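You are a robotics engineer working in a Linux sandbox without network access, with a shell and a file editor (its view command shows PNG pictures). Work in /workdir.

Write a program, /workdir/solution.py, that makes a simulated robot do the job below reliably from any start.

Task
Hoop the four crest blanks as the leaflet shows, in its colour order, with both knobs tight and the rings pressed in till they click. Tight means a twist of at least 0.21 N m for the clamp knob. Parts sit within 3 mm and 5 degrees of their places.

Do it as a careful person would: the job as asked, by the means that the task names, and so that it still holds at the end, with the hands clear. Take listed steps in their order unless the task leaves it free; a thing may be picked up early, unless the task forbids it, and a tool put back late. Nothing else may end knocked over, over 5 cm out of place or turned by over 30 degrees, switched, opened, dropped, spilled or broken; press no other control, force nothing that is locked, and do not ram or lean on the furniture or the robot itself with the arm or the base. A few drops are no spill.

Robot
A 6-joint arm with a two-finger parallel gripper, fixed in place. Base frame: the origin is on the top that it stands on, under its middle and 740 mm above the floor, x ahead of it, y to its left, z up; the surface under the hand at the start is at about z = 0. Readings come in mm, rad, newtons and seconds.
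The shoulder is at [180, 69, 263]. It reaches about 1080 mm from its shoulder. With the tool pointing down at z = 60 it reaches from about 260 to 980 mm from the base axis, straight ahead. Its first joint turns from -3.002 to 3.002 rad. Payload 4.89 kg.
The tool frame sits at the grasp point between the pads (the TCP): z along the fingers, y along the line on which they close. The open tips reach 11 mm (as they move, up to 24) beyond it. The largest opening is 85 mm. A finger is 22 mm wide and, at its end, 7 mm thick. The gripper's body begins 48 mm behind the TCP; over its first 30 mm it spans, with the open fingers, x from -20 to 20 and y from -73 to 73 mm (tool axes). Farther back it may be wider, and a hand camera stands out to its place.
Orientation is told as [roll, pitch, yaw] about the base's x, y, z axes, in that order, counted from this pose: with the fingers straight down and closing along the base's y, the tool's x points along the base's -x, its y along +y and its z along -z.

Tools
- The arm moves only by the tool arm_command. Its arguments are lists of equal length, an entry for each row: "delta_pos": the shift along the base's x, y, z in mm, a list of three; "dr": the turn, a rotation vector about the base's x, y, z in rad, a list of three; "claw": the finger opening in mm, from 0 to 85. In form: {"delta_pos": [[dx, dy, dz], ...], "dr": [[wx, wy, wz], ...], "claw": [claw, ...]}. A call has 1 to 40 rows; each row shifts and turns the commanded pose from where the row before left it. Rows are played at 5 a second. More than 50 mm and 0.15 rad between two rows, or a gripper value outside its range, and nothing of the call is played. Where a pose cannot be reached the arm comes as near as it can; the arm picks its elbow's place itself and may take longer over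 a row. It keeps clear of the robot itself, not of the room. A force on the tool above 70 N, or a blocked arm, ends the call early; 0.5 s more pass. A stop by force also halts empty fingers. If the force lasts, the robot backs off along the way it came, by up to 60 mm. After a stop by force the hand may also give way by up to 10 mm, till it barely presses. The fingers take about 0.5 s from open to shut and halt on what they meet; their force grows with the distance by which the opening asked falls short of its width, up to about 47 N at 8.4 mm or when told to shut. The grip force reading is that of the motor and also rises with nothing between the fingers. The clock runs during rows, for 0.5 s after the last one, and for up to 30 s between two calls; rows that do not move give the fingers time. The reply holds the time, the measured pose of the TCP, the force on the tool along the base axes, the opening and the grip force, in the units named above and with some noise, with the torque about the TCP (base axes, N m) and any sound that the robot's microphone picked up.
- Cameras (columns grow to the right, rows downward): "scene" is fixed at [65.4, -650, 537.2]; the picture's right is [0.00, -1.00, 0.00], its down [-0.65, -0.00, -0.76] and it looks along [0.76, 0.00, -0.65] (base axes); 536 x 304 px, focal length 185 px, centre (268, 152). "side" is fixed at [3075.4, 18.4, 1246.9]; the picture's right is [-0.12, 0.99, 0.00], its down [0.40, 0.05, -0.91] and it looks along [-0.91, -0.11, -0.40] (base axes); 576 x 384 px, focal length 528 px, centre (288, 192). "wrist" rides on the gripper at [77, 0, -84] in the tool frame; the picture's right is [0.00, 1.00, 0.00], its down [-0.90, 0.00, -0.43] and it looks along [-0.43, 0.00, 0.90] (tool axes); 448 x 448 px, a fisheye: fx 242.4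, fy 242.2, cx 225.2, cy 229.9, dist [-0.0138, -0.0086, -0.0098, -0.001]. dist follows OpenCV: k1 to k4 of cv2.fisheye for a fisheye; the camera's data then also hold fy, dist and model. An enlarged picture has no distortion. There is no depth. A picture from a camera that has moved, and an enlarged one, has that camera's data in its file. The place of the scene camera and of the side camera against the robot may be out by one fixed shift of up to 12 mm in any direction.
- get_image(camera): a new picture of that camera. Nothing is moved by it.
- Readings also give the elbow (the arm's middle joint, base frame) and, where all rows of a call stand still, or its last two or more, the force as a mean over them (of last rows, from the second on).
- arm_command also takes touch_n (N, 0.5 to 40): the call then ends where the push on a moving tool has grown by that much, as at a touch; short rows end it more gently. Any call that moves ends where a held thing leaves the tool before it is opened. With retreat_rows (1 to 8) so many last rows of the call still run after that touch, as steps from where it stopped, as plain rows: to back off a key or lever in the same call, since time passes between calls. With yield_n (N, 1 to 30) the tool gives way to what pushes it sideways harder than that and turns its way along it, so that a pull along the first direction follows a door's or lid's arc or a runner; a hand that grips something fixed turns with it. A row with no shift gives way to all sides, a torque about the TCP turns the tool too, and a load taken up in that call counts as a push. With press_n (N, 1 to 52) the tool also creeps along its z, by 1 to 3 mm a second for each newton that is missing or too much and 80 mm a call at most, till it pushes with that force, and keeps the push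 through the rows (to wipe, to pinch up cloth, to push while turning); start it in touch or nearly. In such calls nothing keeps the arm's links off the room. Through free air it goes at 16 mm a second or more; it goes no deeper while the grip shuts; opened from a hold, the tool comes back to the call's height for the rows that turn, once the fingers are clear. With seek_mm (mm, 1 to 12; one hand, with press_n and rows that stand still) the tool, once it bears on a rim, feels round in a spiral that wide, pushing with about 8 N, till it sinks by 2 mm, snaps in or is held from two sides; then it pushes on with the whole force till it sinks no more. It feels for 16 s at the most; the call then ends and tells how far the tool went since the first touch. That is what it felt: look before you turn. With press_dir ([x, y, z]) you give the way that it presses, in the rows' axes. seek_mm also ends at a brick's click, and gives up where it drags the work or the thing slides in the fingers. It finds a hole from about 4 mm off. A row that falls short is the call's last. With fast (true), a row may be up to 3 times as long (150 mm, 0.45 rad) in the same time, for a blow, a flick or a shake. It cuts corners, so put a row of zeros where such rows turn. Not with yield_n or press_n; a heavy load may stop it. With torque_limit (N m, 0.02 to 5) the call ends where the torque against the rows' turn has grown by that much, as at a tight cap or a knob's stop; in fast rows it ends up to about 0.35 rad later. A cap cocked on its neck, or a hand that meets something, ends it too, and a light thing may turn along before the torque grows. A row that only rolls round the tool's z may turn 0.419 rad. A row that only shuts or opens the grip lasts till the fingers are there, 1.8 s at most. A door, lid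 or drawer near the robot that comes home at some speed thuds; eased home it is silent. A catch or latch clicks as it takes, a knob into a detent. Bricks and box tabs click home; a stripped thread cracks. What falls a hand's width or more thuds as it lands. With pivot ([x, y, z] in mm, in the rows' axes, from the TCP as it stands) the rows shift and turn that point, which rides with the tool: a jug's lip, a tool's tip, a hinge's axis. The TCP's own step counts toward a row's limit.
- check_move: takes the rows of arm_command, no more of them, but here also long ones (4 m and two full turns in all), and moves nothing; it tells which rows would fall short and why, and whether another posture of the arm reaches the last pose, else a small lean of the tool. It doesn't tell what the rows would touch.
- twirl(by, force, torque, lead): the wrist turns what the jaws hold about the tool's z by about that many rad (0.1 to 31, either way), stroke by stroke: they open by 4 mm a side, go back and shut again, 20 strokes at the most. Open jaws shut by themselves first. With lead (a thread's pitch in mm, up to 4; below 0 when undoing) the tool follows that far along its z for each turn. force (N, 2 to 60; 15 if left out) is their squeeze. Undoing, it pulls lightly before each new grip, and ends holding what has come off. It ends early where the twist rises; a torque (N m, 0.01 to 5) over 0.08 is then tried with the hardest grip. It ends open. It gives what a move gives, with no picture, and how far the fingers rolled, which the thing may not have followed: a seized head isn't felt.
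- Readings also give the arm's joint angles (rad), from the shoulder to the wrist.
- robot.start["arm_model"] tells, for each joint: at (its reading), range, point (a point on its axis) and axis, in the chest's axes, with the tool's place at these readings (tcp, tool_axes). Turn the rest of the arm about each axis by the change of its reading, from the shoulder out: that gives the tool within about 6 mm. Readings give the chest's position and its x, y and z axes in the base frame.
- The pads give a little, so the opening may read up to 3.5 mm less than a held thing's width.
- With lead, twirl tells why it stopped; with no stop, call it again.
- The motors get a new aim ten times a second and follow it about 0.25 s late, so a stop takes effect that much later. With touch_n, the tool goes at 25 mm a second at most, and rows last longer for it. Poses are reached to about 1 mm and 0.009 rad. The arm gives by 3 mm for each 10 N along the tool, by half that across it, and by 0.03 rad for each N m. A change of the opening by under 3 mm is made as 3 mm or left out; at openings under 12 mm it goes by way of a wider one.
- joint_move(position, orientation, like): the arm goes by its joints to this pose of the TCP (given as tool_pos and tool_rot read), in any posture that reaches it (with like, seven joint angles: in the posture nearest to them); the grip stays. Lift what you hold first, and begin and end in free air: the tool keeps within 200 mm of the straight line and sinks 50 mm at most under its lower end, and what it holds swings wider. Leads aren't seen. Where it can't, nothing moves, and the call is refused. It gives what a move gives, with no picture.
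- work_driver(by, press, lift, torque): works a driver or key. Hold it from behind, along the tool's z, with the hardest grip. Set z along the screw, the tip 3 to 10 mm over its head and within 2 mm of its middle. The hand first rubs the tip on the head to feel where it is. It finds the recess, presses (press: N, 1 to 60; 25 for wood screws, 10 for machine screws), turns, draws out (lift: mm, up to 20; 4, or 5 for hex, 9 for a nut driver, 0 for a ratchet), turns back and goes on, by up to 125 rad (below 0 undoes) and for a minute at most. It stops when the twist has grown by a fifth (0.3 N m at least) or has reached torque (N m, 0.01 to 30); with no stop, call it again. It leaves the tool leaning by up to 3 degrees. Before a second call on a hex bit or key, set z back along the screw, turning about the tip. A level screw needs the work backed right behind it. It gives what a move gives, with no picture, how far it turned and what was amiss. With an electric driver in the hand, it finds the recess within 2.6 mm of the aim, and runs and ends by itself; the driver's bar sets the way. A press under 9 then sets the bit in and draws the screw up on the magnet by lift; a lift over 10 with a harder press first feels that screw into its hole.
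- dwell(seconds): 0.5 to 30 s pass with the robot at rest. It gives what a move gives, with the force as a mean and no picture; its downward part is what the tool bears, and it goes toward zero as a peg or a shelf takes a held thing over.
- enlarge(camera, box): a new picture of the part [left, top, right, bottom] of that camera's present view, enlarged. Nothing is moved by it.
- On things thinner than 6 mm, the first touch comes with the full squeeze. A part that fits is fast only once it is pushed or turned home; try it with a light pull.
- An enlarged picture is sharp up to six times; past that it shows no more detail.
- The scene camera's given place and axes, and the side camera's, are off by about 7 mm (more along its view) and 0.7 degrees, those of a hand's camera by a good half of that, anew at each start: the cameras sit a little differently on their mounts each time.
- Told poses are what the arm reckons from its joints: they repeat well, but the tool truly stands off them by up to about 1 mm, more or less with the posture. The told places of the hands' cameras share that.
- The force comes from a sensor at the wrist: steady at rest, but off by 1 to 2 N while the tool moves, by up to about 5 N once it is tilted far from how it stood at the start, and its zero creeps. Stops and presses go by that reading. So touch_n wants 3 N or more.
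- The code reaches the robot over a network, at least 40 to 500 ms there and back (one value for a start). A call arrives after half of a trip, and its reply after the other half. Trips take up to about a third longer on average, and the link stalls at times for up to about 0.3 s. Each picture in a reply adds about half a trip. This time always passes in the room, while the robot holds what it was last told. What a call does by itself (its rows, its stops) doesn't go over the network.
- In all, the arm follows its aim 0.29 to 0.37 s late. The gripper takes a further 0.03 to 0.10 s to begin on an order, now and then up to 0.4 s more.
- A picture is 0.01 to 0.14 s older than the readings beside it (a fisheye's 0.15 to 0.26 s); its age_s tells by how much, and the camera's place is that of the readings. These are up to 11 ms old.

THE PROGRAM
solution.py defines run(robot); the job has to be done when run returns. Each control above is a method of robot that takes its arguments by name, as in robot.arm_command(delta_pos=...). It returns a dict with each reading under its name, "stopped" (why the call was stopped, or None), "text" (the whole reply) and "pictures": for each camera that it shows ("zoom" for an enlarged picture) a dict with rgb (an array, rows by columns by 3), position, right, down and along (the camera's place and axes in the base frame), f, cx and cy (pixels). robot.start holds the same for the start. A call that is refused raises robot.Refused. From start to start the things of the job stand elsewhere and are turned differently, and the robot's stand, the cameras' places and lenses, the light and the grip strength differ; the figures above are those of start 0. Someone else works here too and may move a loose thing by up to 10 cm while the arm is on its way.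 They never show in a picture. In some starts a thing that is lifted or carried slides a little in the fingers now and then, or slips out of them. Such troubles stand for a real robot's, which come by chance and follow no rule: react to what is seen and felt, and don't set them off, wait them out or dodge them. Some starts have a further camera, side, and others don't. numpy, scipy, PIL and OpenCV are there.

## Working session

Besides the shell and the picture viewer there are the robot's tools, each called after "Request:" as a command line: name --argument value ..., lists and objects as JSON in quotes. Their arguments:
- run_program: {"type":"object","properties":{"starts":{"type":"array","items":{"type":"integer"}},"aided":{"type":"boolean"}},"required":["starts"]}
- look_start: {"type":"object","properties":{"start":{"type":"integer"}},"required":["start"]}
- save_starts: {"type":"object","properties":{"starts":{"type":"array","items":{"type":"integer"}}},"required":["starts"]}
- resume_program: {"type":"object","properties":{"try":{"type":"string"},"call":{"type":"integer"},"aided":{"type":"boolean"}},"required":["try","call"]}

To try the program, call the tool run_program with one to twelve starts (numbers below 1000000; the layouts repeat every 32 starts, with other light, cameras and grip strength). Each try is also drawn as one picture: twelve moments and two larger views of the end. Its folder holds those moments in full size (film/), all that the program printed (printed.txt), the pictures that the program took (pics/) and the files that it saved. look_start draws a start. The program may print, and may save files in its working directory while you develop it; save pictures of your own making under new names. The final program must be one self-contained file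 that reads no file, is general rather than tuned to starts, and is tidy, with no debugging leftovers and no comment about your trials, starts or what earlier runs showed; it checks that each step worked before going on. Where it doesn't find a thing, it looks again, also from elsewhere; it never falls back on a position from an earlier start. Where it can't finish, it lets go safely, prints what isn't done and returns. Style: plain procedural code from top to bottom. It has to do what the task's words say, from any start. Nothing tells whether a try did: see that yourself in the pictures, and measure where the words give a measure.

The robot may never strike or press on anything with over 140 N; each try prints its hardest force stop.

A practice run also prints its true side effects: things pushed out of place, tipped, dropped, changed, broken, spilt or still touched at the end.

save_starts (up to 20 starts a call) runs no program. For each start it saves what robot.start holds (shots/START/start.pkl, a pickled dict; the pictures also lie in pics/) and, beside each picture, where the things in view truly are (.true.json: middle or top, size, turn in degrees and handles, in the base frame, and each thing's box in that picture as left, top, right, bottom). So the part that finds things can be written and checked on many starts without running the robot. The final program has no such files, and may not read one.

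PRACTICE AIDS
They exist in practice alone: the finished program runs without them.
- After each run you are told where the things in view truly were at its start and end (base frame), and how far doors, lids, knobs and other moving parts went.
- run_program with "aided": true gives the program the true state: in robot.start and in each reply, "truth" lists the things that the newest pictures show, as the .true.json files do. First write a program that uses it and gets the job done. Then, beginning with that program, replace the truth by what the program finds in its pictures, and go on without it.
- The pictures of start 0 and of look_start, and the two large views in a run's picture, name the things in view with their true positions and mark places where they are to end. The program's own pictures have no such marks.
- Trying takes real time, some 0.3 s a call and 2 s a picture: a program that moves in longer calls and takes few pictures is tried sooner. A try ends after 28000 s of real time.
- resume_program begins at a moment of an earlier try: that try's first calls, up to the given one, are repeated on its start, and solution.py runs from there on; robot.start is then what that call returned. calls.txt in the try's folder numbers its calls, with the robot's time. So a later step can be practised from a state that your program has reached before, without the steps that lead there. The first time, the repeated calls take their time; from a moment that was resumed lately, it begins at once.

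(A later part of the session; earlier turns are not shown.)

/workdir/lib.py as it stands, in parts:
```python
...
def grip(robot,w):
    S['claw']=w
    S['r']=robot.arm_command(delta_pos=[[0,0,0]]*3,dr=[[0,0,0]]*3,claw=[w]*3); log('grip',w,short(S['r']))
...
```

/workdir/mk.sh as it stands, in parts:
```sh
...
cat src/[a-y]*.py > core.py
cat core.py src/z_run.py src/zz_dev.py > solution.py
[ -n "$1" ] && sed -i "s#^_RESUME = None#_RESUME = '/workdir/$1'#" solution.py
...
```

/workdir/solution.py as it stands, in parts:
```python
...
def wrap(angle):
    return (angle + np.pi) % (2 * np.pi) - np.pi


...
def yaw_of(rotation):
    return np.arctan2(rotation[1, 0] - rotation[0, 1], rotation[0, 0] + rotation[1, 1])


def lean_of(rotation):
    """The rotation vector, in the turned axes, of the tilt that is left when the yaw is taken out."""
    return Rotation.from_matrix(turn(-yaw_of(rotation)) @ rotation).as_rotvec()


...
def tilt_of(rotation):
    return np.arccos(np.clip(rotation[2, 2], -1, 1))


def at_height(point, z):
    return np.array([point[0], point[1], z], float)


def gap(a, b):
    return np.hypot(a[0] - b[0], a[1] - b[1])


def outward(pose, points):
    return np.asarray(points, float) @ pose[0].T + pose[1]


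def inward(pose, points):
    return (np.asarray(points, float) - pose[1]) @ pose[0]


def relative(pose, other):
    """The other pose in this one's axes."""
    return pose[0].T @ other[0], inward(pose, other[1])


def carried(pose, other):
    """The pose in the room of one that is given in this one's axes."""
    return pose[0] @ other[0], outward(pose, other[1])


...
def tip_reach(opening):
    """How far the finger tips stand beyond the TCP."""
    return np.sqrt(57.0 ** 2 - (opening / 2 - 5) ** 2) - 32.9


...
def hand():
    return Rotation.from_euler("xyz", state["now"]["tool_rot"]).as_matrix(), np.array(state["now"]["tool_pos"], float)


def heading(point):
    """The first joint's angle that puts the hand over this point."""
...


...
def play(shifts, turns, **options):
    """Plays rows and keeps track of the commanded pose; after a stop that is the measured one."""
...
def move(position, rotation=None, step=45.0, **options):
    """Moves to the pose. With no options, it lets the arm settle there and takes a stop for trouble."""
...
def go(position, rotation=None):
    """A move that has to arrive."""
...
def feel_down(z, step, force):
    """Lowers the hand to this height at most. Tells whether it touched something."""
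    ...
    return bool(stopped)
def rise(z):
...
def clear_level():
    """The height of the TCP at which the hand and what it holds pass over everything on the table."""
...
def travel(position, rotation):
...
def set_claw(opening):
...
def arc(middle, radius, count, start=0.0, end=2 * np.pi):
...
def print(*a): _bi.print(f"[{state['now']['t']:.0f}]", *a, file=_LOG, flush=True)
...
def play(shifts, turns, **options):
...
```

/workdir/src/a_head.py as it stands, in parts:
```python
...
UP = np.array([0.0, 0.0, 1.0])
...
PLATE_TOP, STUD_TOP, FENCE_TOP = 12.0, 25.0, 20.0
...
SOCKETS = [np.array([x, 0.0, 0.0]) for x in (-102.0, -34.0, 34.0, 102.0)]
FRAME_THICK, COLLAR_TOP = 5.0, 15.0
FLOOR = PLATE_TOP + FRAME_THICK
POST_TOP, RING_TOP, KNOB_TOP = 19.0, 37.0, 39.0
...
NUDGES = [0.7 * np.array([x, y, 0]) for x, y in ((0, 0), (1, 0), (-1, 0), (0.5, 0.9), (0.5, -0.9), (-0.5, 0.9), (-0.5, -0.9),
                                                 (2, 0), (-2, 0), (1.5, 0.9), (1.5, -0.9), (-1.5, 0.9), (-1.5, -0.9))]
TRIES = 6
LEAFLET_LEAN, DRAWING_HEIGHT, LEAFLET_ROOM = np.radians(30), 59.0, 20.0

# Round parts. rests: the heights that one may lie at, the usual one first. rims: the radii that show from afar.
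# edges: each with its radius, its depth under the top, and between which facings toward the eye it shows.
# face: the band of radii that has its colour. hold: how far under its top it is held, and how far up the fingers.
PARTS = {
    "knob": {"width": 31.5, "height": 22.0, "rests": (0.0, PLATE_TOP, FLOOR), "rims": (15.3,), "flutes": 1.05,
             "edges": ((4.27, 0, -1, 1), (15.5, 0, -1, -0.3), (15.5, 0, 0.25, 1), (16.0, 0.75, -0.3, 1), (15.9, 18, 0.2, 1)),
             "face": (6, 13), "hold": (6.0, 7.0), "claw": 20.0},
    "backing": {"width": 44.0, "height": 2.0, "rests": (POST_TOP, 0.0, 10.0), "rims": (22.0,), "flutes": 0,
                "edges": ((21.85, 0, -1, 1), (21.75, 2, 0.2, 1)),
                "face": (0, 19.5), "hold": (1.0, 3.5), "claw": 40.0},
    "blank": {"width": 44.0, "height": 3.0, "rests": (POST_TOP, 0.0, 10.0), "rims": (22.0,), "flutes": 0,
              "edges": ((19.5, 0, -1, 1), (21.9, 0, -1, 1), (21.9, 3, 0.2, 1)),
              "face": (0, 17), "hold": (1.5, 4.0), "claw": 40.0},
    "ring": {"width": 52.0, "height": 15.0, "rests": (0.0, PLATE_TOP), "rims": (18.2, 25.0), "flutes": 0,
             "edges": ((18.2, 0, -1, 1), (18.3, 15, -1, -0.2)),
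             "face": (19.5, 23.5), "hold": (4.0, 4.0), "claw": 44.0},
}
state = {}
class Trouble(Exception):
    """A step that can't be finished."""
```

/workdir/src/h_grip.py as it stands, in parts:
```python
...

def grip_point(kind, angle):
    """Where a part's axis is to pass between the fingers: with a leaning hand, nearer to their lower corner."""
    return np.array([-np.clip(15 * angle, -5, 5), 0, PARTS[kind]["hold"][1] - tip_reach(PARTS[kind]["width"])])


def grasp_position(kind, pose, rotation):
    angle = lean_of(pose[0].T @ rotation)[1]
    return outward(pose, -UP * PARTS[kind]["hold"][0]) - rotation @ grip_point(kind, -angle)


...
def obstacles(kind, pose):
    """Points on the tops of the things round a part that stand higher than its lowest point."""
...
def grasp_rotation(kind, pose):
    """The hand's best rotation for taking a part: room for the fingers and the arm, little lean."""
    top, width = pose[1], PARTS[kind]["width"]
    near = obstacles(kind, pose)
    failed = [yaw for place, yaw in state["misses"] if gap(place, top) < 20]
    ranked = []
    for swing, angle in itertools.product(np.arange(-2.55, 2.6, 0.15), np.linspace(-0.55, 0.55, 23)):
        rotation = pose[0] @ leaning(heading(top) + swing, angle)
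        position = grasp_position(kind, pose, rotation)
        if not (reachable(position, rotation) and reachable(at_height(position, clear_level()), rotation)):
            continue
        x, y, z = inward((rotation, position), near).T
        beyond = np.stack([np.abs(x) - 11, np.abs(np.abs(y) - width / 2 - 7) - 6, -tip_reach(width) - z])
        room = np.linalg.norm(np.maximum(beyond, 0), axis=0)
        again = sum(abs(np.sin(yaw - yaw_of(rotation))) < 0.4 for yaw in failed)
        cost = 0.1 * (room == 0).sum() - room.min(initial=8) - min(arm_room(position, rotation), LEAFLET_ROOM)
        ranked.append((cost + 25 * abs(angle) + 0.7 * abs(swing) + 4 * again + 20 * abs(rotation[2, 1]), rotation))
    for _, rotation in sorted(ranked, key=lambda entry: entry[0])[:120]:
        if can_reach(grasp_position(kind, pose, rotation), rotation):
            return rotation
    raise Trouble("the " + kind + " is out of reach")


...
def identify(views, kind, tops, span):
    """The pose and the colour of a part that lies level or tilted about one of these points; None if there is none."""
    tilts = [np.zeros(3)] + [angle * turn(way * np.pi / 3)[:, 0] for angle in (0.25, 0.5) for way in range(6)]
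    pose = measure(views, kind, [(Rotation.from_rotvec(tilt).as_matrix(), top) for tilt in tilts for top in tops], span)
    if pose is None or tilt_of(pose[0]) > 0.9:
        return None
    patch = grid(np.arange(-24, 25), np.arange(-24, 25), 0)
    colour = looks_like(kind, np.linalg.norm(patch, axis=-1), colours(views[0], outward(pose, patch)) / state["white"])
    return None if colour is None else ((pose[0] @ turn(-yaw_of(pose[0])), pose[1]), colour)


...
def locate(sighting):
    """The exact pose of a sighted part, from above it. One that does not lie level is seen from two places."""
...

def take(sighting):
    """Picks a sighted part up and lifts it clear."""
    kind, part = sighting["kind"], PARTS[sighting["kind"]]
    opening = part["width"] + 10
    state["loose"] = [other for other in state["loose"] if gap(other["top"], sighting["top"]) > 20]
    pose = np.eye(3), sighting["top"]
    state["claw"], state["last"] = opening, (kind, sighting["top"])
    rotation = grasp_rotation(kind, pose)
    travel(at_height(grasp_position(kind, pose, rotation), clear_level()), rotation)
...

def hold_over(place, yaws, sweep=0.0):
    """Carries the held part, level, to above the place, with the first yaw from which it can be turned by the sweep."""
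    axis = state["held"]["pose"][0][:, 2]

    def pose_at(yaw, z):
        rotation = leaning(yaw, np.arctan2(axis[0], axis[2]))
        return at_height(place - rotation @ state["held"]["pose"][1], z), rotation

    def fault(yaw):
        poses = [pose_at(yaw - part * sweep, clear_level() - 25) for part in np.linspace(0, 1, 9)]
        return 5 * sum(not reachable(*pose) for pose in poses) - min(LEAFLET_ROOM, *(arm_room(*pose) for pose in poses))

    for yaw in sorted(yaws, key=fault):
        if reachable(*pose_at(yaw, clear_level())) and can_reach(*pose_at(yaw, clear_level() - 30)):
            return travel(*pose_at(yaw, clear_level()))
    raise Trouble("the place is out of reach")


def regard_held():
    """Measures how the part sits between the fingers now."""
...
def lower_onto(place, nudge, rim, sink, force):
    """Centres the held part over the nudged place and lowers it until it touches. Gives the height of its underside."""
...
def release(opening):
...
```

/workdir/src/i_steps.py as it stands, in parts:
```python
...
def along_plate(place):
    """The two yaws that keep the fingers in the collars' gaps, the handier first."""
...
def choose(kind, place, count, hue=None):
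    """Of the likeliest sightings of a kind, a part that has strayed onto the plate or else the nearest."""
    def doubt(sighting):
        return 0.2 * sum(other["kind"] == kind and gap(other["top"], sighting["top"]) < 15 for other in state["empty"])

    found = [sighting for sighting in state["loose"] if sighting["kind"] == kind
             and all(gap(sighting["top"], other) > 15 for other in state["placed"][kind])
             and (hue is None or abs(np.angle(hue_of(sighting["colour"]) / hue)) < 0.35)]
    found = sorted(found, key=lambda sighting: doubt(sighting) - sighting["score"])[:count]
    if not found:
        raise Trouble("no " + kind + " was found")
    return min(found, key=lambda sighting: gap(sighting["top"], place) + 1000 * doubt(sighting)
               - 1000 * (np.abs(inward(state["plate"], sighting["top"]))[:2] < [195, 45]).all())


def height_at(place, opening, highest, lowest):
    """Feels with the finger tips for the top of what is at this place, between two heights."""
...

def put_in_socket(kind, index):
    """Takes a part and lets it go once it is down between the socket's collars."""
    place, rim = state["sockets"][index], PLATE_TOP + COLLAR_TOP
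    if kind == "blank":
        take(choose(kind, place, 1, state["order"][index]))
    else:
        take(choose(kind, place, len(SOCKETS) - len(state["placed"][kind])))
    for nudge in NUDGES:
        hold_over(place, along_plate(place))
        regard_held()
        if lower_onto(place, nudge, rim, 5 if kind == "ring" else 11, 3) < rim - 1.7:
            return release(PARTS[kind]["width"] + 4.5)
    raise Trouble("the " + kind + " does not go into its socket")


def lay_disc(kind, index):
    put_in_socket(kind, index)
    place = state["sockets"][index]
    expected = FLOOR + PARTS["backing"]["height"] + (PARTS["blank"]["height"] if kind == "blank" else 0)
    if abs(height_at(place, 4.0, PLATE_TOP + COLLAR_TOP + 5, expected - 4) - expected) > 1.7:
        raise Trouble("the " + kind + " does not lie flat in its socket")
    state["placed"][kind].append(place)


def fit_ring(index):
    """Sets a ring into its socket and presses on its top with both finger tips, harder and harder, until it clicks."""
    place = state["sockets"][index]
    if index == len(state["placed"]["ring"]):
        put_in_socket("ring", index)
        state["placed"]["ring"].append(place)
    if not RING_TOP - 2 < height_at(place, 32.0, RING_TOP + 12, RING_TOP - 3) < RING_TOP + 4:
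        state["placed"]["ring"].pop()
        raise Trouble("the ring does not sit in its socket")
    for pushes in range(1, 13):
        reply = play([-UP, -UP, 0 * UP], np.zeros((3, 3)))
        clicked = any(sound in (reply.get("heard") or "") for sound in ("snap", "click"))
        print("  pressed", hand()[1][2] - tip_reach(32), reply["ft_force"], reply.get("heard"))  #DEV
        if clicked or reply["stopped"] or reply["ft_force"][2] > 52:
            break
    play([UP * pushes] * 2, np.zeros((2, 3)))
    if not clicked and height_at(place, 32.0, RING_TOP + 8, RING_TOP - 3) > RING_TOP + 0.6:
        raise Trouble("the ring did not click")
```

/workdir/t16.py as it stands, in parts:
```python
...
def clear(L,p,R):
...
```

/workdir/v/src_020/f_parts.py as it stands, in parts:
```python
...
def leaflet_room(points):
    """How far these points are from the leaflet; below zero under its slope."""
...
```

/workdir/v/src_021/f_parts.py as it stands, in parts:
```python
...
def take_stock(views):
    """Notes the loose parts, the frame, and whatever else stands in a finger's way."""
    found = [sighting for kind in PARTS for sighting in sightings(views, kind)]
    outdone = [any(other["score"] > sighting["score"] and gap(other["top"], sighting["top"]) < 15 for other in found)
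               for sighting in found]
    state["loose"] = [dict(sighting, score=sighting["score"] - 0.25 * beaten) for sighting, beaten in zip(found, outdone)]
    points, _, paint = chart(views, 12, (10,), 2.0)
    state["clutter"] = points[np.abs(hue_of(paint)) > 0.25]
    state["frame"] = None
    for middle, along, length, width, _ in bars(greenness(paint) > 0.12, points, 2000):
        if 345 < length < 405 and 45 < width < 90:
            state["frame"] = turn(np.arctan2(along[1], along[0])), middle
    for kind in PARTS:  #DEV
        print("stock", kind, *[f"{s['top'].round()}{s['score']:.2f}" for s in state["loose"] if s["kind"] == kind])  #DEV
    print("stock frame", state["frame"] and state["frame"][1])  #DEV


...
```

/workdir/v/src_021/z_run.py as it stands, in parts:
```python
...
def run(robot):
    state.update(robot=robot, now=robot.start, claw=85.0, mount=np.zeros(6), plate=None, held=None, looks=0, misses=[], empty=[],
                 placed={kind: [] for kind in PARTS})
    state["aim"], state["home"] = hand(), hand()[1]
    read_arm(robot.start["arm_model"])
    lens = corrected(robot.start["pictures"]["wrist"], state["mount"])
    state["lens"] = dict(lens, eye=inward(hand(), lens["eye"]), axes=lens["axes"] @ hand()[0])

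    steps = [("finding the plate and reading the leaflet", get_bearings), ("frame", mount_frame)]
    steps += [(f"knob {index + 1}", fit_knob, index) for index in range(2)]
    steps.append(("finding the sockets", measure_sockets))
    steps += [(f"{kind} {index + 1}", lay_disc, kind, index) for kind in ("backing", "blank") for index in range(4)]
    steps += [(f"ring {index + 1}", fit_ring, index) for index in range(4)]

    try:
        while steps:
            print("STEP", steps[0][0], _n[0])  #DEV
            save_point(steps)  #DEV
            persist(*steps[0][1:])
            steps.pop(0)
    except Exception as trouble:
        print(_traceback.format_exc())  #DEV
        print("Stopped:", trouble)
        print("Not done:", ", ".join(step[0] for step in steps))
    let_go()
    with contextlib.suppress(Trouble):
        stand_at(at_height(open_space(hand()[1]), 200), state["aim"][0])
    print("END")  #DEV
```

```bash
cd /workdir && cp -r src v/src_026 && python3 - <<'E'
import re
def sub(f,a,b,n=1):
    s=open(f).read(); assert s.count(a)>=1,(f,a); open(f,'w').write(s.replace(a,b) if n==0 else s.replace(a,b,n))
f='src/a_head.py'
sub(f,'''# Round parts. rests: the heights that one may lie at, the usual one first. rims: the radii that show from afar.
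# edges: each with its radius, its depth under the top, and between which facings toward the eye it shows.
# face: the band of radii that has its colour. hold: how far under its top it is held, and how far up the fingers.''',
'''# Round parts. rests: the heights that one may lie at, the usual one first. rims: the radii that show from afar.
# edges: each with its radius, its depth under the top, and between which facings toward the eye it shows.
# face: the band of radii that has its colour. hold: how far under its top it is held, and how far up the fingers.
# claw: the opening asked to hold it. seat: the height of its top once it is fitted.''')
sub(f,'"claw": 20.0}','"claw": 20.0, "seat": KNOB_TOP}')
sub(f,'"hold": (1.0, 3.5), "claw": 40.0}','"hold": (1.0, 3.5), "claw": 40.0, "seat": FLOOR + 2}')
sub(f,'"hold": (1.5, 4.0), "claw": 40.0}','"hold": (1.5, 4.0), "claw": 40.0, "seat": FLOOR + 5}')
sub(f,'"claw": 44.0}','"claw": 44.0, "seat": RING_TOP}')

f='src/f_parts.py'
sub(f,'''    state["loose"] = [dict(sighting, score=sighting["score"] - 0.25 * beaten) for sighting, beaten in zip(found, outdone)]
''','''    state["loose"] = [dict(sighting, score=sighting["score"] - 0.25 * beaten) for sighting, beaten in zip(found, outdone)
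                      if all(gap(sighting["top"], place) > 15 for place in state["placed"][sighting["kind"]])]
''')

f='src/h_grip.py'
sub(f,'''def grip_point(kind, angle):
    """Where a part's axis is to pass between the fingers: with a leaning hand, nearer to their lower corner."""
    return np.array([-np.clip(15 * angle, -5, 5), 0, PARTS[kind]["hold"][1] - tip_reach(PARTS[kind]["width"])])


def grasp_position(kind, pose, rotation):
    angle = lean_of(pose[0].T @ rotation)[1]
    return outward(pose, -UP * PARTS[kind]["hold"][0]) - rotation @ grip_point(kind, -angle)
''','''def on_plate(point):
    return (np.abs(inward(state["plate"], point))[:2] < [195, 45]).all()


def bedded(kind, pose):
    """Whether this is a disc that has come off its post, so that the finger tips can't pass below its rim."""
    height = PARTS[kind]["height"]
    return height < 5 and (on_plate(pose[1]) or tilt_of(pose[0]) > 0 or abs(pose[1][2] - height - POST_TOP) > 1)


def grasp_position(kind, pose, rotation):
    """The TCP's place for taking a part: a leaning hand takes it nearer to the fingers' lower corners."""
    part, angle = PARTS[kind], lean_of(pose[0].T @ rotation)[1]
    (depth, up), aside = part["hold"], np.clip(15 * angle, -5, 5)
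    if bedded(kind, pose):
        depth, up, aside = part["height"], 2.5, 9 * np.sign(angle)
    return outward(pose, -UP * depth) - rotation @ [aside, 0, up - tip_reach(part["width"])]
''')
sub(f,'''    for swing, angle in itertools.product(np.arange(-2.55, 2.6, 0.15), np.linspace(-0.55, 0.55, 23)):
''','''    angles = [angle for angle in np.linspace(-0.55, 0.55, 23) if abs(angle) > 0.12 or not bedded(kind, pose)]
    for swing, angle in itertools.product(np.arange(-2.55, 2.6, 0.15), angles):
''')
sub(f,'''    """The pose and the colour of a part that lies level or tilted about one of these points; None if there is none."""''',
'''    """The pose and the colour of a loose part, level or tilted, about one of these points; None if there is none."""''')
sub(f,'''    if pose is None or tilt_of(pose[0]) > 0.9:
        return None
''','''    seats = [at_height(place, PARTS[kind]["seat"]) for place in state["placed"][kind]]
    if pose is None or tilt_of(pose[0]) > 0.9 or any(np.linalg.norm(pose[1] - seat) < 5 for seat in seats):
        return None
''')
s=open(f).read()
i=s.index('def take(sighting):'); j=s.index('def hold_over(')
s=s[:i]+'''def grip(kind, pose, rotation):
    """Lowers the fingers round a part and closes them; beside a bedded disc they go down until they touch."""
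    part, position = PARTS[kind], grasp_position(kind, pose, rotation)
    opening = state["claw"] = part["width"] + (6 if bedded(kind, pose) else 10)
    go(at_height(position, position[2] + 20), rotation)
    touched = feel_down(position[2], 1.0 if bedded(kind, pose) else 2.5, 4)
    print("  grip: touched", touched, "top up the fingers", inward(hand(), pose[1]) + UP * tip_reach(opening))  #DEV
    if inward(hand(), pose[1])[2] + tip_reach(opening) < -1:
        return False
    if touched and not bedded(kind, pose):
        move(hand()[1] + UP * (tip_reach(part["width"]) - tip_reach(opening)))
    set_claw(part["claw"])
    if abs(state["now"]["width"] - part["width"]) > 2.5:
        set_claw(opening)
        return False
    rim = carried(relative(hand(), pose), (np.eye(3), -UP * part["height"]))[1]
    state["held"] = {"kind": kind, "pose": relative(hand(), pose), "width": state["now"]["width"], "origin": hand(),
                     "opening": opening, "below": max(-rim[2], tip_reach(part["width"]) + 11 * tilt_of(rotation))}
    return True


def slide_free(kind, pose, rotation):
    """Drags a disc under the finger tips, downhill and away from its neighbours."""
    top, near = pose[1], obstacles(kind, pose)
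    way = max(arc([0, 0, 0], 25, 16)[0], key=lambda way: gap(near.T, top + way).min(initial=45) + way @ pose[0][:, 2]
              - on_plate(top) * way @ state["plate"][0][:, 1] + min(leaflet_room(top + way), 60))
    position = top - rotation @ [9 * np.sign(lean_of(pose[0].T @ rotation)[1]), 0, -tip_reach(14)]
    rise(position[2] + 20)
    state["claw"] = 14.0
    go(position + UP * 15, rotation)
    if feel_down(position[2] - 5, 1.5, 4):
        play(np.tile(way / 10, (10, 1)), np.zeros((10, 3)), press_n=4, press_dir=[0, 0, -1])
    print("  slid", way, state["now"]["ft_force"], state["now"]["stopped"])  #DEV
    state["last"] = kind, top + way


def take(sighting):
    """Picks a sighted part up and lifts it clear."""
    kind, pose = sighting["kind"], (np.eye(3), sighting["top"])
    state["loose"] = [other for other in state["loose"] if gap(other["top"], sighting["top"]) > 20]
    state["claw"], state["last"] = PARTS[kind]["width"] + 10, (kind, sighting["top"])
    rotation = grasp_rotation(kind, pose)
    travel(at_height(grasp_position(kind, pose, rotation), clear_level()), rotation)
    seen, pose = pose, locate(sighting)
    if pose is None:
        state["empty"].append(sighting)
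        raise Trouble("no " + kind + " where one was seen")
    if tilt_of(pose[0]) > 0 or np.linalg.norm(pose[1] - seen[1]) > 4 or bedded(kind, pose) != bedded(kind, seen):
        rotation = grasp_rotation(kind, pose)
        travel(at_height(grasp_position(kind, pose, rotation), clear_level()), rotation)
    print("  take", kind, pose[1], "bedded", bedded(kind, pose), "swing", round(wrap(yaw_of(rotation) - heading(pose[1])), 2), "lean", lean_of(rotation))  #DEV
    tried = any(gap(place, pose[1]) < 10 for place, _ in state["misses"])
    state["misses"].append((pose[1], yaw_of(rotation)))
    if (tried and bedded(kind, pose)) or not grip(kind, pose, rotation):
        if bedded(kind, pose):
            slide_free(kind, pose, rotation)
        raise Trouble("the " + kind + " was not gripped")
    rise(clear_level())


'''+s[j:]
open(f,'w').write(s)

f='src/i_steps.py'
sub(f,'''    found = [sighting for sighting in state["loose"] if sighting["kind"] == kind
             and all(gap(sighting["top"], other) > 15 for other in state["placed"][kind])
''','''    found = [sighting for sighting in state["loose"] if sighting["kind"] == kind
''')
sub(f,'''    return min(found, key=lambda sighting: gap(sighting["top"], place) + 1000 * doubt(sighting)
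               - 1000 * (np.abs(inward(state["plate"], sighting["top"]))[:2] < [195, 45]).all())
''','''    return min(found, key=lambda sighting: gap(sighting["top"], place) + 1000 * (doubt(sighting) - on_plate(sighting["top"])))
''')
s=open(f).read()
i=s.index('def put_in_socket('); j=s.index('    for pushes in range(1, 13):')
s=s[:i]+'''def sits_in(kind, place):
    """Feels whether a part of this kind is down in the socket; a ring stands a little proud until it is pressed."""
    seat = PARTS[kind]["seat"]
    if kind == "ring":
        return seat - 2 < height_at(place, 32.0, seat + 12, seat - 3) < seat + 4
    return abs(height_at(place, 4.0, PLATE_TOP + COLLAR_TOP + 5, seat - 4) - seat) < 1.7


def fill_socket(kind, index):
    """Takes a part, lets it go once it is down between the socket's collars, and checks how it lies."""
    place, rim = state["sockets"][index], PLATE_TOP + COLLAR_TOP
    if kind == "blank":
        sighting = choose(kind, place, 1, state["order"][index])
    else:
        sighting = choose(kind, place, len(SOCKETS) - index)
    if gap(sighting["top"], place) < 5 and sits_in(kind, place):
        state["loose"] = [other for other in state["loose"] if other is not sighting]
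    else:
        take(sighting)
        for nudge in NUDGES:
            hold_over(place, along_plate(place))
            regard_held()
            if lower_onto(place, nudge, rim, 5 if kind == "ring" else 11, 3) < rim - 1.7:
                break
        else:
            raise Trouble("the " + kind + " does not go into its socket")
        release(PARTS[kind]["width"] + 4.5)
        if not sits_in(kind, place):
            raise Trouble("the " + kind + " does not sit in its socket")
    state["placed"][kind].append(place)


def fit_ring(index):
    """Sets a ring into its socket and presses on its top with both finger tips, harder and harder, until it clicks."""
    place = state["sockets"][index]
    if index == len(state["placed"]["ring"]):
        fill_socket("ring", index)
    elif not sits_in("ring", place):
        state["placed"]["ring"].pop()
        raise Trouble("the ring has left its socket")
'''+s[j:]
open(f,'w').write(s)
sub('src/z_run.py','lay_disc','fill_socket')
sub('src/z_run.py','''    state.update(robot=robot, now=robot.start, claw=85.0, mount=np.zeros(6), plate=None, held=None, looks=0, misses=[], empty=[],
                 placed={kind: [] for kind in PARTS})''','''    state.update(robot=robot, now=robot.start, claw=85.0, mount=np.zeros(6), plate=None, leaflet=None, held=None, last=None,
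                 looks=0, misses=[], empty=[], placed={kind: [] for kind in PARTS})''')
E
grep -n "grip_point" -r src; ./mk.sh; wc -l solution.py
```

```text
1517 solution.py
```

```bash
cd /workdir && python3 - <<'E'
def sub(f,a,b,n=1):
    s=open(f).read(); assert s.count(a)>=1,(f,a); open(f,'w').write(s.replace(a,b,n))
sub('src/h_grip.py','''    tried = any(gap(place, pose[1]) < 10 for place, _ in state["misses"])
''','''    tries = sum(gap(place, pose[1]) < 10 for place, _ in state["misses"])
''')
sub('src/h_grip.py','if (tried and bedded(kind, pose)) or','if (tries > 1 and bedded(kind, pose)) or')
sub('src/a_head.py','TRIES = 6','TRIES = 8')
E
ls runs/021_start14/*.pkl; ./mk.sh runs/021_start14/point_122.pkl && cat ex7.py >> solution.py && sed -i 's/^_DROP = .*/_DROP = {"frame": 0.0, "knob": 0.0, "backing": 1.0, "blank": 1.0, "ring": 0.6}/' solution.py && tail -3 solution.py
```

```text
runs/021_start14/dump.pkl
runs/021_start14/point_0.pkl
runs/021_start14/point_114.pkl
runs/021_start14/point_122.pkl
runs/021_start14/point_143.pkl
runs/021_start14/point_162.pkl
runs/021_start14/point_184.pkl
runs/021_start14/point_205.pkl
runs/021_start14/point_227.pkl
runs/021_start14/point_248.pkl
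runs/021_start14/point_269.pkl
runs/021_start14/point_289.pkl
runs/021_start14/point_29.pkl
runs/021_start14/point_315.pkl
runs/021_start14/point_339.pkl
runs/021_start14/point_364.pkl
runs/021_start14/point_49.pkl
runs/021_start14/point_80.pkl
    for t in _truth[0] or []:
        if t.get("tilt", 0) > 4 and "centre" in t: print("  TRUTH tilted", t["name"], t["centre"], t["tilt"], inward(state["plate"], t["centre"]))
_SEED = 0
```

Request:
resume_program --try "021_start14" --call 122 --aided true

```text
start 14: the program ran to its end; ended at 1307 s after 343 calls; force stops 0; side effects: none; picture: runs/027_start14/film.png
truly, at the start (base frame, mm): crest frame middle [556.0, 257.0, 20.0], turned -143.0 degrees; backing disc middle [494.0, -128.0, 20.0], turned 58.0 degrees; crest blank middle [750.0, 484.0, 21.0], turned 41.0 degrees; backing disc middle [431.0, -88.0, 20.0], turned 58.0 degrees; crest blank middle [850.0, 372.0, 21.0], turned 41.0 degrees; backing disc middle [368.0, -48.0, 20.0], turned 58.0 degrees; crest blank middle [701.0, 540.0, 21.0], turned 41.0 degrees; backing disc middle [304.0, -8.0, 20.0], turned 58.0 degrees; crest blank middle [800.0, 428.0, 21.0], turned 41.0 degrees; clamp knob middle [656.0, 44.0, 11.0], turned 138.0 degrees; clamp knob middle [952.0, 409.0, 11.0], turned -122.0 degrees; hoop ring middle [580.0, 11.0, 7.0], turned -63.0 degrees; hoop ring middle [750.0, 1.0, 7.0], turned -7.0 degrees; hoop ring middle [721.0, 115.0, 7.0], turned -122.0 degrees; hoop ring middle [760.0, 199.0, 7.0], turned -140.0 degrees; backing board middle [399.0, -68.0, 10.0], turned 58.0 degrees
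truly, at the end (base frame, mm): crest frame middle [619.0, 160.0, 20.0], turned 45.0 degrees; backing disc middle [595.0, 136.0, 18.0], turned 164.0 degrees; crest blank middle [750.0, 484.0, 21.0], turned 41.0 degrees; backing disc middle [547.0, 88.0, 18.0], turned -178.0 degrees; crest blank middle [850.0, 372.0, 21.0], turned 41.0 degrees; backing disc middle [534.0, -1.0, 9.0], turned 86.0 degrees; crest blank middle [701.0, 540.0, 21.0], turned 41.0 degrees; backing disc middle [304.0, -8.0, 20.0], turned 58.0 degrees; crest blank middle [800.0, 428.0, 21.0], turned 41.0 degrees; clamp knob middle [491.0, 49.0, 28.0], turned 154.0 degrees; clamp knob middle [729.0, 287.0, 28.0], turned -104.0 degrees; hoop ring middle [584.0, 11.0, 7.0], turned -60.0 degrees; hoop ring middle [750.0, 1.0, 7.0], turned -7.0 degrees; hoop ring middle [721.0, 115.0, 7.0], turned -122.0 degrees; hoop ring middle [760.0, 199.0, 7.0], turned -140.0 degrees; backing board middle [399.0, -68.0, 10.0], turned 58.0 degrees
```

```bash
cd /workdir && grep -v "^\[[0-9]*\] stock" runs/027_start14/log.txt | cut -c1-200 | head -150
```

```text
[0] STEP finding the plate and reading the leaflet 0
[494] RESUMED backing 1
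[500]   measure backing score 0.87 share 0.85 contrast 0.83 [431.76 -87.28  21.86] [-0. -0.  0.]
[500]   take backing [432.17 -87.57  21.  ] bedded False swing 0.0 lean [0. 0. 0.]
[505]   grip: touched False top up the fingers [-0.48 -0.55  1.88]
[513] DROPPED backing hand on plate [-120.14   -9.48   66.4 ] None
[513] TROUBLE fill_socket ('backing', 0) the held thing left the tool
[535]   TRUTH tilted backing disc [527.0, 17.0, 16.0] 17 [-166.79  -35.77   16.  ]
[549]   measure backing score 0.26 share 0.34 contrast 0.32 [436.98 -77.06  40.71] [0.47 0.41 0.  ]
[549]   measure backing score 0.30 share 0.41 contrast 0.42 [ 419.8  -103.09    3.9 ] [-0.41 -0.38  0.  ]
[549]   measure backing score 0.54 share 0.87 contrast 0.81 [ 497.37 -122.53   33.8 ] [-0.36  0.1   0.  ]
[549]   found near backing [ 497.37 -122.53   33.8 ] 0.37
[549]   measure backing score 0.56 share 0.37 contrast 0.54 [593.07 141.54  18.08] [0.22 0.12 0.  ]
[549]   measure backing score 0.58 share 0.36 contrast 0.54 [593.1  141.78  17.67] [0.25 0.14 0.  ]
[549]   measure backing score 0.59 share 0.35 contrast 0.55 [593.07 141.69  17.81] [ 0.24  0.14 -0.  ]
[549]   measure backing score 0.57 share 0.33 contrast 0.51 [543.06  88.12  22.93] [0.18 0.38 0.  ]
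[549]   measure backing score 0.71 share 0.69 contrast 0.73 [370.72 -46.62  22.83] [-0.01  0.02  0.  ]
[549]   found near backing [370.72 -46.62  22.83] 0.03
[549]   measure backing score 0.57 share 0.35 contrast 0.56 [575.39  12.18  34.77] [ 0.08  0.33 -0.  ]
[549]   measure backing score 0.57 share 0.42 contrast 0.58 [478.26  59.62 -19.62] [ 0.35 -0.07 -0.  ]
[549]   measure backing score 0.83 share 0.99 contrast 0.76 [527.71  18.32  18.12] [-0.11 -0.02  0.  ]
[549]   found near backing [527.71  18.32  18.12] 0.11
[549]   measure backing score 0.78 share 0.65 contrast 0.70 [307.48  -7.16  22.92] [ 0.01 -0.01  0.  ]
[549]   found near backing [307.48  -7.16  22.92] 0.01
[564]   measure backing score 0.74 share 0.95 contrast 0.81 [527.83  17.57  17.15] [0.21 0.2  0.  ]
[567]   measure backing score 0.77 share 0.91 contrast 0.81 [527.9   17.63  17.09] [0.21 0.2  0.  ]
[571]   take backing [527.9   17.63  17.09] bedded True swing -0.6 lean [-0.02  0.44  0.  ]
[578]   grip: touched True top up the fingers [8.96 0.19 3.02]
[590]   slid [ 13.89 -20.79   0.  ] [1.5, 1.4, 0.3] None
[590] TROUBLE fill_socket ('backing', 0) the backing was not gripped
[610]   TRUTH tilted backing disc [536.0, 8.0, 11.0] 28 [-166.82  -48.49   11.  ]
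[623]   measure backing score 0.23 share 0.21 contrast 0.22 [528.79 -74.16  36.71] [ 0.08  0.03 -0.  ]
[623]   measure backing score 0.23 share 0.26 contrast 0.28 [449.06  93.95  28.97] [0.55 0.04 0.  ]
[623]   measure backing score 0.25 share 0.19 contrast 0.25 [542.25 -76.98  37.09] [-0.46  0.44  0.  ]
[623]   measure backing score 0.35 share 0.27 contrast 0.27 [417.45 -99.01  -7.93] [-0.15 -0.02  0.  ]
[623]   measure backing score 0.57 share 0.39 contrast 0.52 [591.39 143.35  13.5 ] [ 0.04  0.19 -0.  ]
[623]   measure backing score 0.57 share 0.46 contrast 0.56 [591.34 122.59  43.8 ] [-0.06 -0.07 -0.  ]
[623]   measure backing score 0.53 share 0.31 contrast 0.51 [479.04  59.62   1.03] [ 0.28 -0.14  0.  ]
[623]   measure backing score 0.57 share 0.49 contrast 0.56 [548.13  76.6   45.02] [ 0.   -0.05  0.  ]
[623]   measure backing score 0.56 share 1.00 contrast 0.79 [587.13  21.06 -32.78] [ 0.02 -0.01 -0.  ]
[623]   measure backing score 0.78 share 0.84 contrast 0.73 [536.28   8.66  14.24] [ 0.01 -0.06 -0.  ]
[623]   found near backing [536.28   8.66  14.24] 0.06
[623]   measure backing score 0.78 share 0.77 contrast 0.80 [ 495.82 -126.62   22.28] [-0.02  0.01 -0.  ]
[623]   found near backing [ 495.82 -126.62   22.28] 0.02
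[623]   measure backing score 0.79 share 0.67 contrast 0.72 [370.2  -47.14  22.91] [-0.   -0.01  0.  ]
[623]   found near backing [370.2  -47.14  22.91] 0.01
[639]   measure backing score 0.58 share 0.91 contrast 0.75 [536.52   8.54  12.87] [0.33 0.35 0.  ]
[642]   measure backing score 0.51 share 0.92 contrast 0.77 [536.82   8.41  12.49] [ 0.33  0.35 -0.  ]
[646]   take backing [536.82   8.41  12.49] bedded True swing -0.14 lean [ 0.18  0.6  -0.  ]
[652]   grip: touched False top up the fingers [ 9.4  -0.27  3.31]
[659]   measure backing score 0.64 share 0.71 contrast 0.68 [548.13  89.15  54.92] [ 0.01 -0.    0.  ]
[659]   in hand: moved [ 0.61 -0.09  0.23] axis [ 0.01 -0.01  0.  ] TRUTH backing disc [-1.   -0.1   0.06] tilt 0
[662]   settled: off [0.3  0.04]
[664]   tilted: off [0.02 0.01]
[666]   lowered: off [0.32 0.01] underside 26.3
[668]   measure backing score 0.65 share 0.72 contrast 0.70 [548.1   88.8   53.75] [ 0.01 -0.    0.  ]
[668]   in hand: moved [-0.11 -0.17 -0.16] axis [ 0.01 -0.01  0.  ] TRUTH backing disc [-1.47  0.04 -0.12] tilt 1
[670]   settled: off [0.11 0.09]
[671]   tilted: off [-0.15  0.1 ]
[674]   lowered: off [0.25 0.  ] underside 26.49
[675]   measure backing score 0.64 share 0.72 contrast 0.70 [547.46  89.05  54.19] [-0.02 -0.06  0.  ]
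[675]   in hand: moved [ 0.09  0.19 -0.05] axis [-0.05 -0.01 -0.01] TRUTH backing disc [-0.94 -0.23 -0.4 ] tilt 3
[677]   settled: off [-0.14  0.01]
[679]   tilted: off [-0.05  0.03]
[681]   lowered: off [-0.05  0.33] underside 25.65
[683]   measure backing score 0.69 share 0.75 contrast 0.71 [548.33  88.99  54.47] [ 0.   -0.01  0.  ]
[683]   in hand: moved [-0.22  0.03  0.21] axis [-0.  0. -0.] TRUTH backing disc [-1.04 -0.44 -0.44] tilt 0
[686]   settled: off [-0.11  0.39]
[688]   tilted: off [-0.09  0.1 ]
[690]   lowered: off [ 0.01 -0.2 ] underside 26.67
[692]   measure backing score 0.67 share 0.79 contrast 0.74 [547.98  89.72  52.94] [-0.02 -0.04  0.  ]
[692]   in hand: moved [ 0.4  -0.1  -0.28] axis [-0.05  0.   -0.01] TRUTH backing disc [-1.47 -0.62 -0.64] tilt 2
[694]   settled: off [0.11 0.4 ]
[695]   tilted: off [-0.04  0.19]
[698]   lowered: off [-0.33  0.31] underside 24.79
[708]   height 19.179002116969173
[709] STEP backing 2 224
[713]   measure backing score 0.87 share 0.86 contrast 0.82 [ 494.79 -127.54   21.63] [-0.01 -0.01 -0.  ]
[716]   take backing [ 495.05 -127.72   21.  ] bedded False swing -0.0 lean [0. 0. 0.]
[720]   grip: touched False top up the fingers [0.85 0.56 2.58]
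[728] DROPPED backing hand on plate [-82.58 -36.85  66.3 ] None
[728] TROUBLE fill_socket ('backing', 1) the held thing left the tool
[762]   measure backing score 0.19 share 0.17 contrast 0.24 [376.46  22.26  18.9 ] [-0.24  0.9   0.  ]
[762]   measure backing score 0.31 share 0.22 contrast 0.37 [624.91 228.88  27.99] [ 0.25 -0.42  0.  ]
[762]   measure backing score 0.21 share 0.20 contrast 0.20 [530.14 -67.96  20.96] [-0.25  0.02  0.  ]
[762]   measure backing score 0.42 share 0.52 contrast 0.59 [707.14   3.72  70.43] [ 0.59 -0.64  0.  ]
[762]   measure backing score 0.42 share 0.52 contrast 0.57 [693.71  92.41  59.55] [0.61 0.01 0.  ]
[762]   measure backing score 0.53 share 0.52 contrast 0.56 [594.17 124.59  45.23] [-0.01 -0.05  0.  ]
[762]   measure backing score 0.56 share 0.35 contrast 0.51 [637.27 170.1   38.87] [ 0.25 -0.07 -0.  ]
[762]   measure backing score 0.56 share 0.37 contrast 0.55 [639.78 188.55  21.73] [0.17 0.1  0.  ]
[762]   measure backing score 0.58 share 0.46 contrast 0.56 [592.56 130.88  33.7 ] [0.14 0.19 0.  ]
[762]   measure backing score 0.58 share 0.39 contrast 0.53 [472.19  55.67  -5.77] [0.01 0.14 0.  ]
[762]   measure backing score 0.78 share 0.69 contrast 0.68 [547.15  90.29  17.19] [-0.    0.03 -0.  ]
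[762]   measure backing score 0.84 share 0.85 contrast 0.77 [575.52  24.05  20.23] [-0.08 -0.04  0.  ]
[762]   found near backing [575.52  24.05  20.23] 0.09
[777]   measure backing score 0.72 share 0.82 contrast 0.83 [575.16  24.05  17.02] [-0.   -0.01  0.  ]
[780]   measure backing score 0.85 share 0.87 contrast 0.82 [574.9   24.27  17.5 ] [-0.02 -0.01  0.  ]
[783]   take backing [574.9   24.27  17.5 ] bedded True swing -0.0 lean [-0.01  0.14 -0.  ]
[789]   grip: touched False top up the fingers [ 8.2  -0.2   2.33]
[795]   measure backing score 0.74 share 0.79 contrast 0.75 [596.95 138.09  46.74] [ 0.03 -0.01 -0.  ]
[795]   in hand: moved [ 1.08  0.05 -0.46] axis [ 0.   -0.02  0.  ] TRUTH backing disc [-0.39 -0.05 -0.41] tilt 1
[797]   settled: off [0.11 0.67]
[799]   tilted: off [ 0.27 -0.77]
[801]   lowered: off [ 0.26 -0.97] underside 26.96
[803]   measure backing score 0.74 share 0.84 contrast 0.76 [595.71 137.47  46.9 ] [ 0.02 -0.    0.  ]
[803]   in hand: moved [-0.12 -0.27 -0.11] axis [ 0.   -0.02  0.  ] TRUTH backing disc [-1.66 -0.81 -0.24] tilt 1
[806]   settled: off [-0.63 -0.27]
[807]   tilted: off [-0.26  0.05]
[810]   lowered: off [0.01 0.02] underside 26.9
[811]   measure backing score 0.74 share 0.80 contrast 0.75 [595.95 137.59  46.81] [ 0.01 -0.01  0.  ]
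[811]   in hand: moved [-0.08  0.01 -0.16] axis [-0.   -0.02 -0.  ] TRUTH backing disc [-1.89 -0.43 -0.24] tilt 1
[813]   settled: off [ 0.1  -0.38]
[815]   tilted: off [ 0.19 -0.05]
[817]   lowered: off [ 0.26 -0.18] underside 24.96
[827]   height 19.37900211696917
[828] STEP backing 3 285
[834]   measure backing score 0.88 share 0.83 contrast 0.84 [368.32 -47.36  21.82] [-0.01 -0.   -0.  ]
[834]   take backing [368.71 -47.64  21.  ] bedded False swing 0.0 lean [0. 0. 0.]
[839]   grip: touched False top up the fingers [0.1  0.03 2.68]
[847] DROPPED backing hand on plate [-95.38 -39.59  66.  ] None
[847] TROUBLE fill_socket ('backing', 2) the held thing left the tool
[869]   TRUTH tilted backing disc [534.0, 0.0, 10.0] 24 [-173.9   -52.72   10.  ]
[882]   measure backing score 0.28 share 0.24 contrast 0.30 [565.77 177.66  38.45] [-0.04 -0.09 -0.  ]
[882]   measure backing score 0.23 share 0.18 contrast 0.26 [499.88 108.05  46.96] [-0.1  0.2 -0. ]
[882]   measure backing score 0.20 share 0.50 contrast 0.38 [552.17  30.92 213.48] [ 0.66 -0.75  0.  ]
[882]   measure backing score 0.39 share 0.68 contrast 0.56 [644.63  67.03 131.78] [ 1.   -0.11  0.  ]
[882]   measure backing score 0.48 share 0.61 contrast 0.70 [300.53  -7.12  17.2 ] [ 0.01  0.01 -0.  ]
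[882]   found near backing [300.53  -7.12  17.2 ] 0.02
[882]   measure backing score 0.54 share 0.52 contrast 0.71 [306.99  -6.77  22.5 ] [-0.02 -0.   -0.  ]
[882]   found near backing [306.99  -6.77  22.5 ] 0.02
[882]   measure backing score 0.55 share 0.31 contrast 0.44 [640.86 183.94  12.46] [-0.07  0.09  0.  ]
[882]   measure backing score 0.60 share 0.35 contrast 0.48 [480.02  52.26   3.69] [-0.07 -0.06  0.  ]
[882]   measure backing score 0.54 share 1.00 contrast 0.80 [586.9   10.69 -32.04] [-0.03  0.    0.  ]
[882]   measure backing score 0.74 share 0.76 contrast 0.70 [535.44   1.04  12.61] [0.31 0.31 0.  ]
[882]   found near backing [535.44   1.04  12.61] 0.44
[882]   measure backing score 0.80 share 0.86 contrast 0.71 [547.81  89.91  17.88] [0.   0.06 0.  ]
[882]   measure backing score 0.74 share 0.54 contrast 0.70 [594.85 133.59  24.7 ] [-0.02 -0.04  0.  ]
[882]   found near backing [594.85 133.59  24.7 ] 0.04
[896]   measure backing score 0.59 share 0.89 contrast 0.78 [534.6    0.81  11.19] [ 0.29  0.3  -0.  ]
[898]   measure backing score 0.57 share 0.86 contrast 0.78 [534.76   0.83  11.  ] [0.28 0.3  0.  ]
[903]   take backing [534.76   0.83  11.  ] bedded True swing -0.6 lean [-0.04  0.26 -0.  ]
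[907]   grip: touched True top up the fingers [-5.06  0.35 -9.25]
[916]   slid [  4.88 -24.52   0.  ] [0.2, 3.0, 4.1] None
[916] TROUBLE fill_socket ('backing', 2) the backing was not gripped
[937]   TRUTH tilted backing disc [534.0, 0.0, 10.0] 24 [-173.9   -52.72   10.  ]
[950]   measure backing score 0.36 share 0.29 contrast 0.34 [378.95 -42.95  35.14] [0.12 0.23 0.  ]
[950]   measure backing score 0.26 share 0.19 contrast 0.28 [455.31  68.16  36.5 ] [ 0.66  0.03 -0.  ]
[950]   measure backing score 0.28 share 0.26 contrast 0.28 [384.49 -39.95  28.19] [-0.25 -0.18  0.  ]
[950]   measure backing score 0.34 share 0.35 contrast 0.31 [ 502.59 -106.54   44.11] [-0.14 -0.54 -0.  ]
[950]   measure backing score 0.33 share 0.25 contrast 0.35 [353.19 -44.92   6.23] [-0.01  0.4   0.  ]
```

```bash
cd /workdir && grep -v "^\[[0-9]*\] stock\|measure" runs/027_start14/log.txt | cut -c1-200 | awk -F'[][]' '$2>915 || $2==""' | head -80
```

```text
[916]   slid [  4.88 -24.52   0.  ] [0.2, 3.0, 4.1] None
[916] TROUBLE fill_socket ('backing', 2) the backing was not gripped
[937]   TRUTH tilted backing disc [534.0, 0.0, 10.0] 24 [-173.9   -52.72   10.  ]
[950]   found near backing [535.08   0.53  13.94] 0.11
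[972]   take backing [534.61   0.73  10.95] bedded True swing 0.32 lean [0.31 0.43 0.  ]
[979]   slid [  4.88 -24.52   0.  ] [0.9, 2.8, 3.2] None
[979] TROUBLE fill_socket ('backing', 2) the backing was not gripped
[1000]   TRUTH tilted backing disc [534.0, 0.0, 10.0] 24 [-173.9   -52.72   10.  ]
[1013]   found near backing [535.07   0.33  13.69] 0.11
[1038]   take backing [534.84   1.07  11.21] bedded True swing -1.07 lean [-0.22  0.5  -0.  ]
[1046]   slid [  4.88 -24.52   0.  ] [0.5, 6.2, 7.0] None
[1046] TROUBLE fill_socket ('backing', 2) the backing was not gripped
[1067]   TRUTH tilted backing disc [534.0, 0.0, 10.0] 24 [-173.9   -52.72   10.  ]
[1081]   found near backing [534.84   0.46  13.8 ] 0.12
[1105]   take backing [534.9    0.62  10.5 ] bedded True swing -1.53 lean [-0.35  0.36 -0.  ]
[1112]   slid [  4.88 -24.52   0.  ] [2.6, 4.5, 5.3] None
[1112] TROUBLE fill_socket ('backing', 2) the backing was not gripped
[1134]   TRUTH tilted backing disc [534.0, 0.0, 10.0] 23 [-173.9   -52.72   10.  ]
[1148]   found near backing [535.21  -0.02  13.56] 0.11
[1170]   take backing [534.68   0.33  11.41] bedded True swing 0.78 lean [0.39 0.27 0.  ]
[1178]   slid [  4.88 -24.52   0.  ] [1.2, 2.2, 2.2] None
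[1178] TROUBLE fill_socket ('backing', 2) the backing was not gripped
[1198]   TRUTH tilted backing disc [534.0, 0.0, 10.0] 23 [-173.9   -52.72   10.  ]
[1212]   found near backing [535.05   0.11  13.4 ] 0.13
[1234]   take backing [534.89   0.2   10.86] bedded True swing -0.14 lean [ 0.15  0.53 -0.  ]
[1242]   slid [  4.88 -24.52   0.  ] [1.7, 1.6, 0.3] None
[1242] TROUBLE fill_socket ('backing', 2) the backing was not gripped
[1262]   TRUTH tilted backing disc [534.0, -1.0, 10.0] 23 [-174.61  -53.43   10.  ]
[1274]   found near backing [535.39  -0.44  13.57] 0.11
[1296]   take backing [534.72  -0.21  11.61] bedded True swing 0.32 lean [0.3  0.42 0.  ]
[1304]   slid [  4.88 -24.52   0.  ] [1.4, 2.7, 2.5] None
[1304] TROUBLE fill_socket ('backing', 2) the backing was not gripped
[1304] Traceback (most recent call last):
  File "solution.py", line 1444, in run
    ~~~~~~~^^^^^^^^^^^^^^^
  File "solution.py", line 1529, in persist
    return _persist(step, *arguments)
  File "solution.py", line 1417, in persist
    step(*arguments)
    ~~~~^^^^^^^^^^^^
  File "solution.py", line 1363, in fill_socket
    take(sighting)
    ~~~~^^^^^^^^^^
  File "solution.py", line 1062, in take
    raise Trouble("the " + kind + " was not gripped")
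<run_path>.Trouble: the backing was not gripped

[1304] Stopped: the backing was not gripped
[1304] Not done: backing 3, backing 4, blank 1, blank 2, blank 3, blank 4, ring 1, ring 2, ring 3, ring 4
[1307] END
[1307] ROOM [(361, 51), (432, 51), (455, 51), (396, 51), (385, 51), (409, 51)]
```

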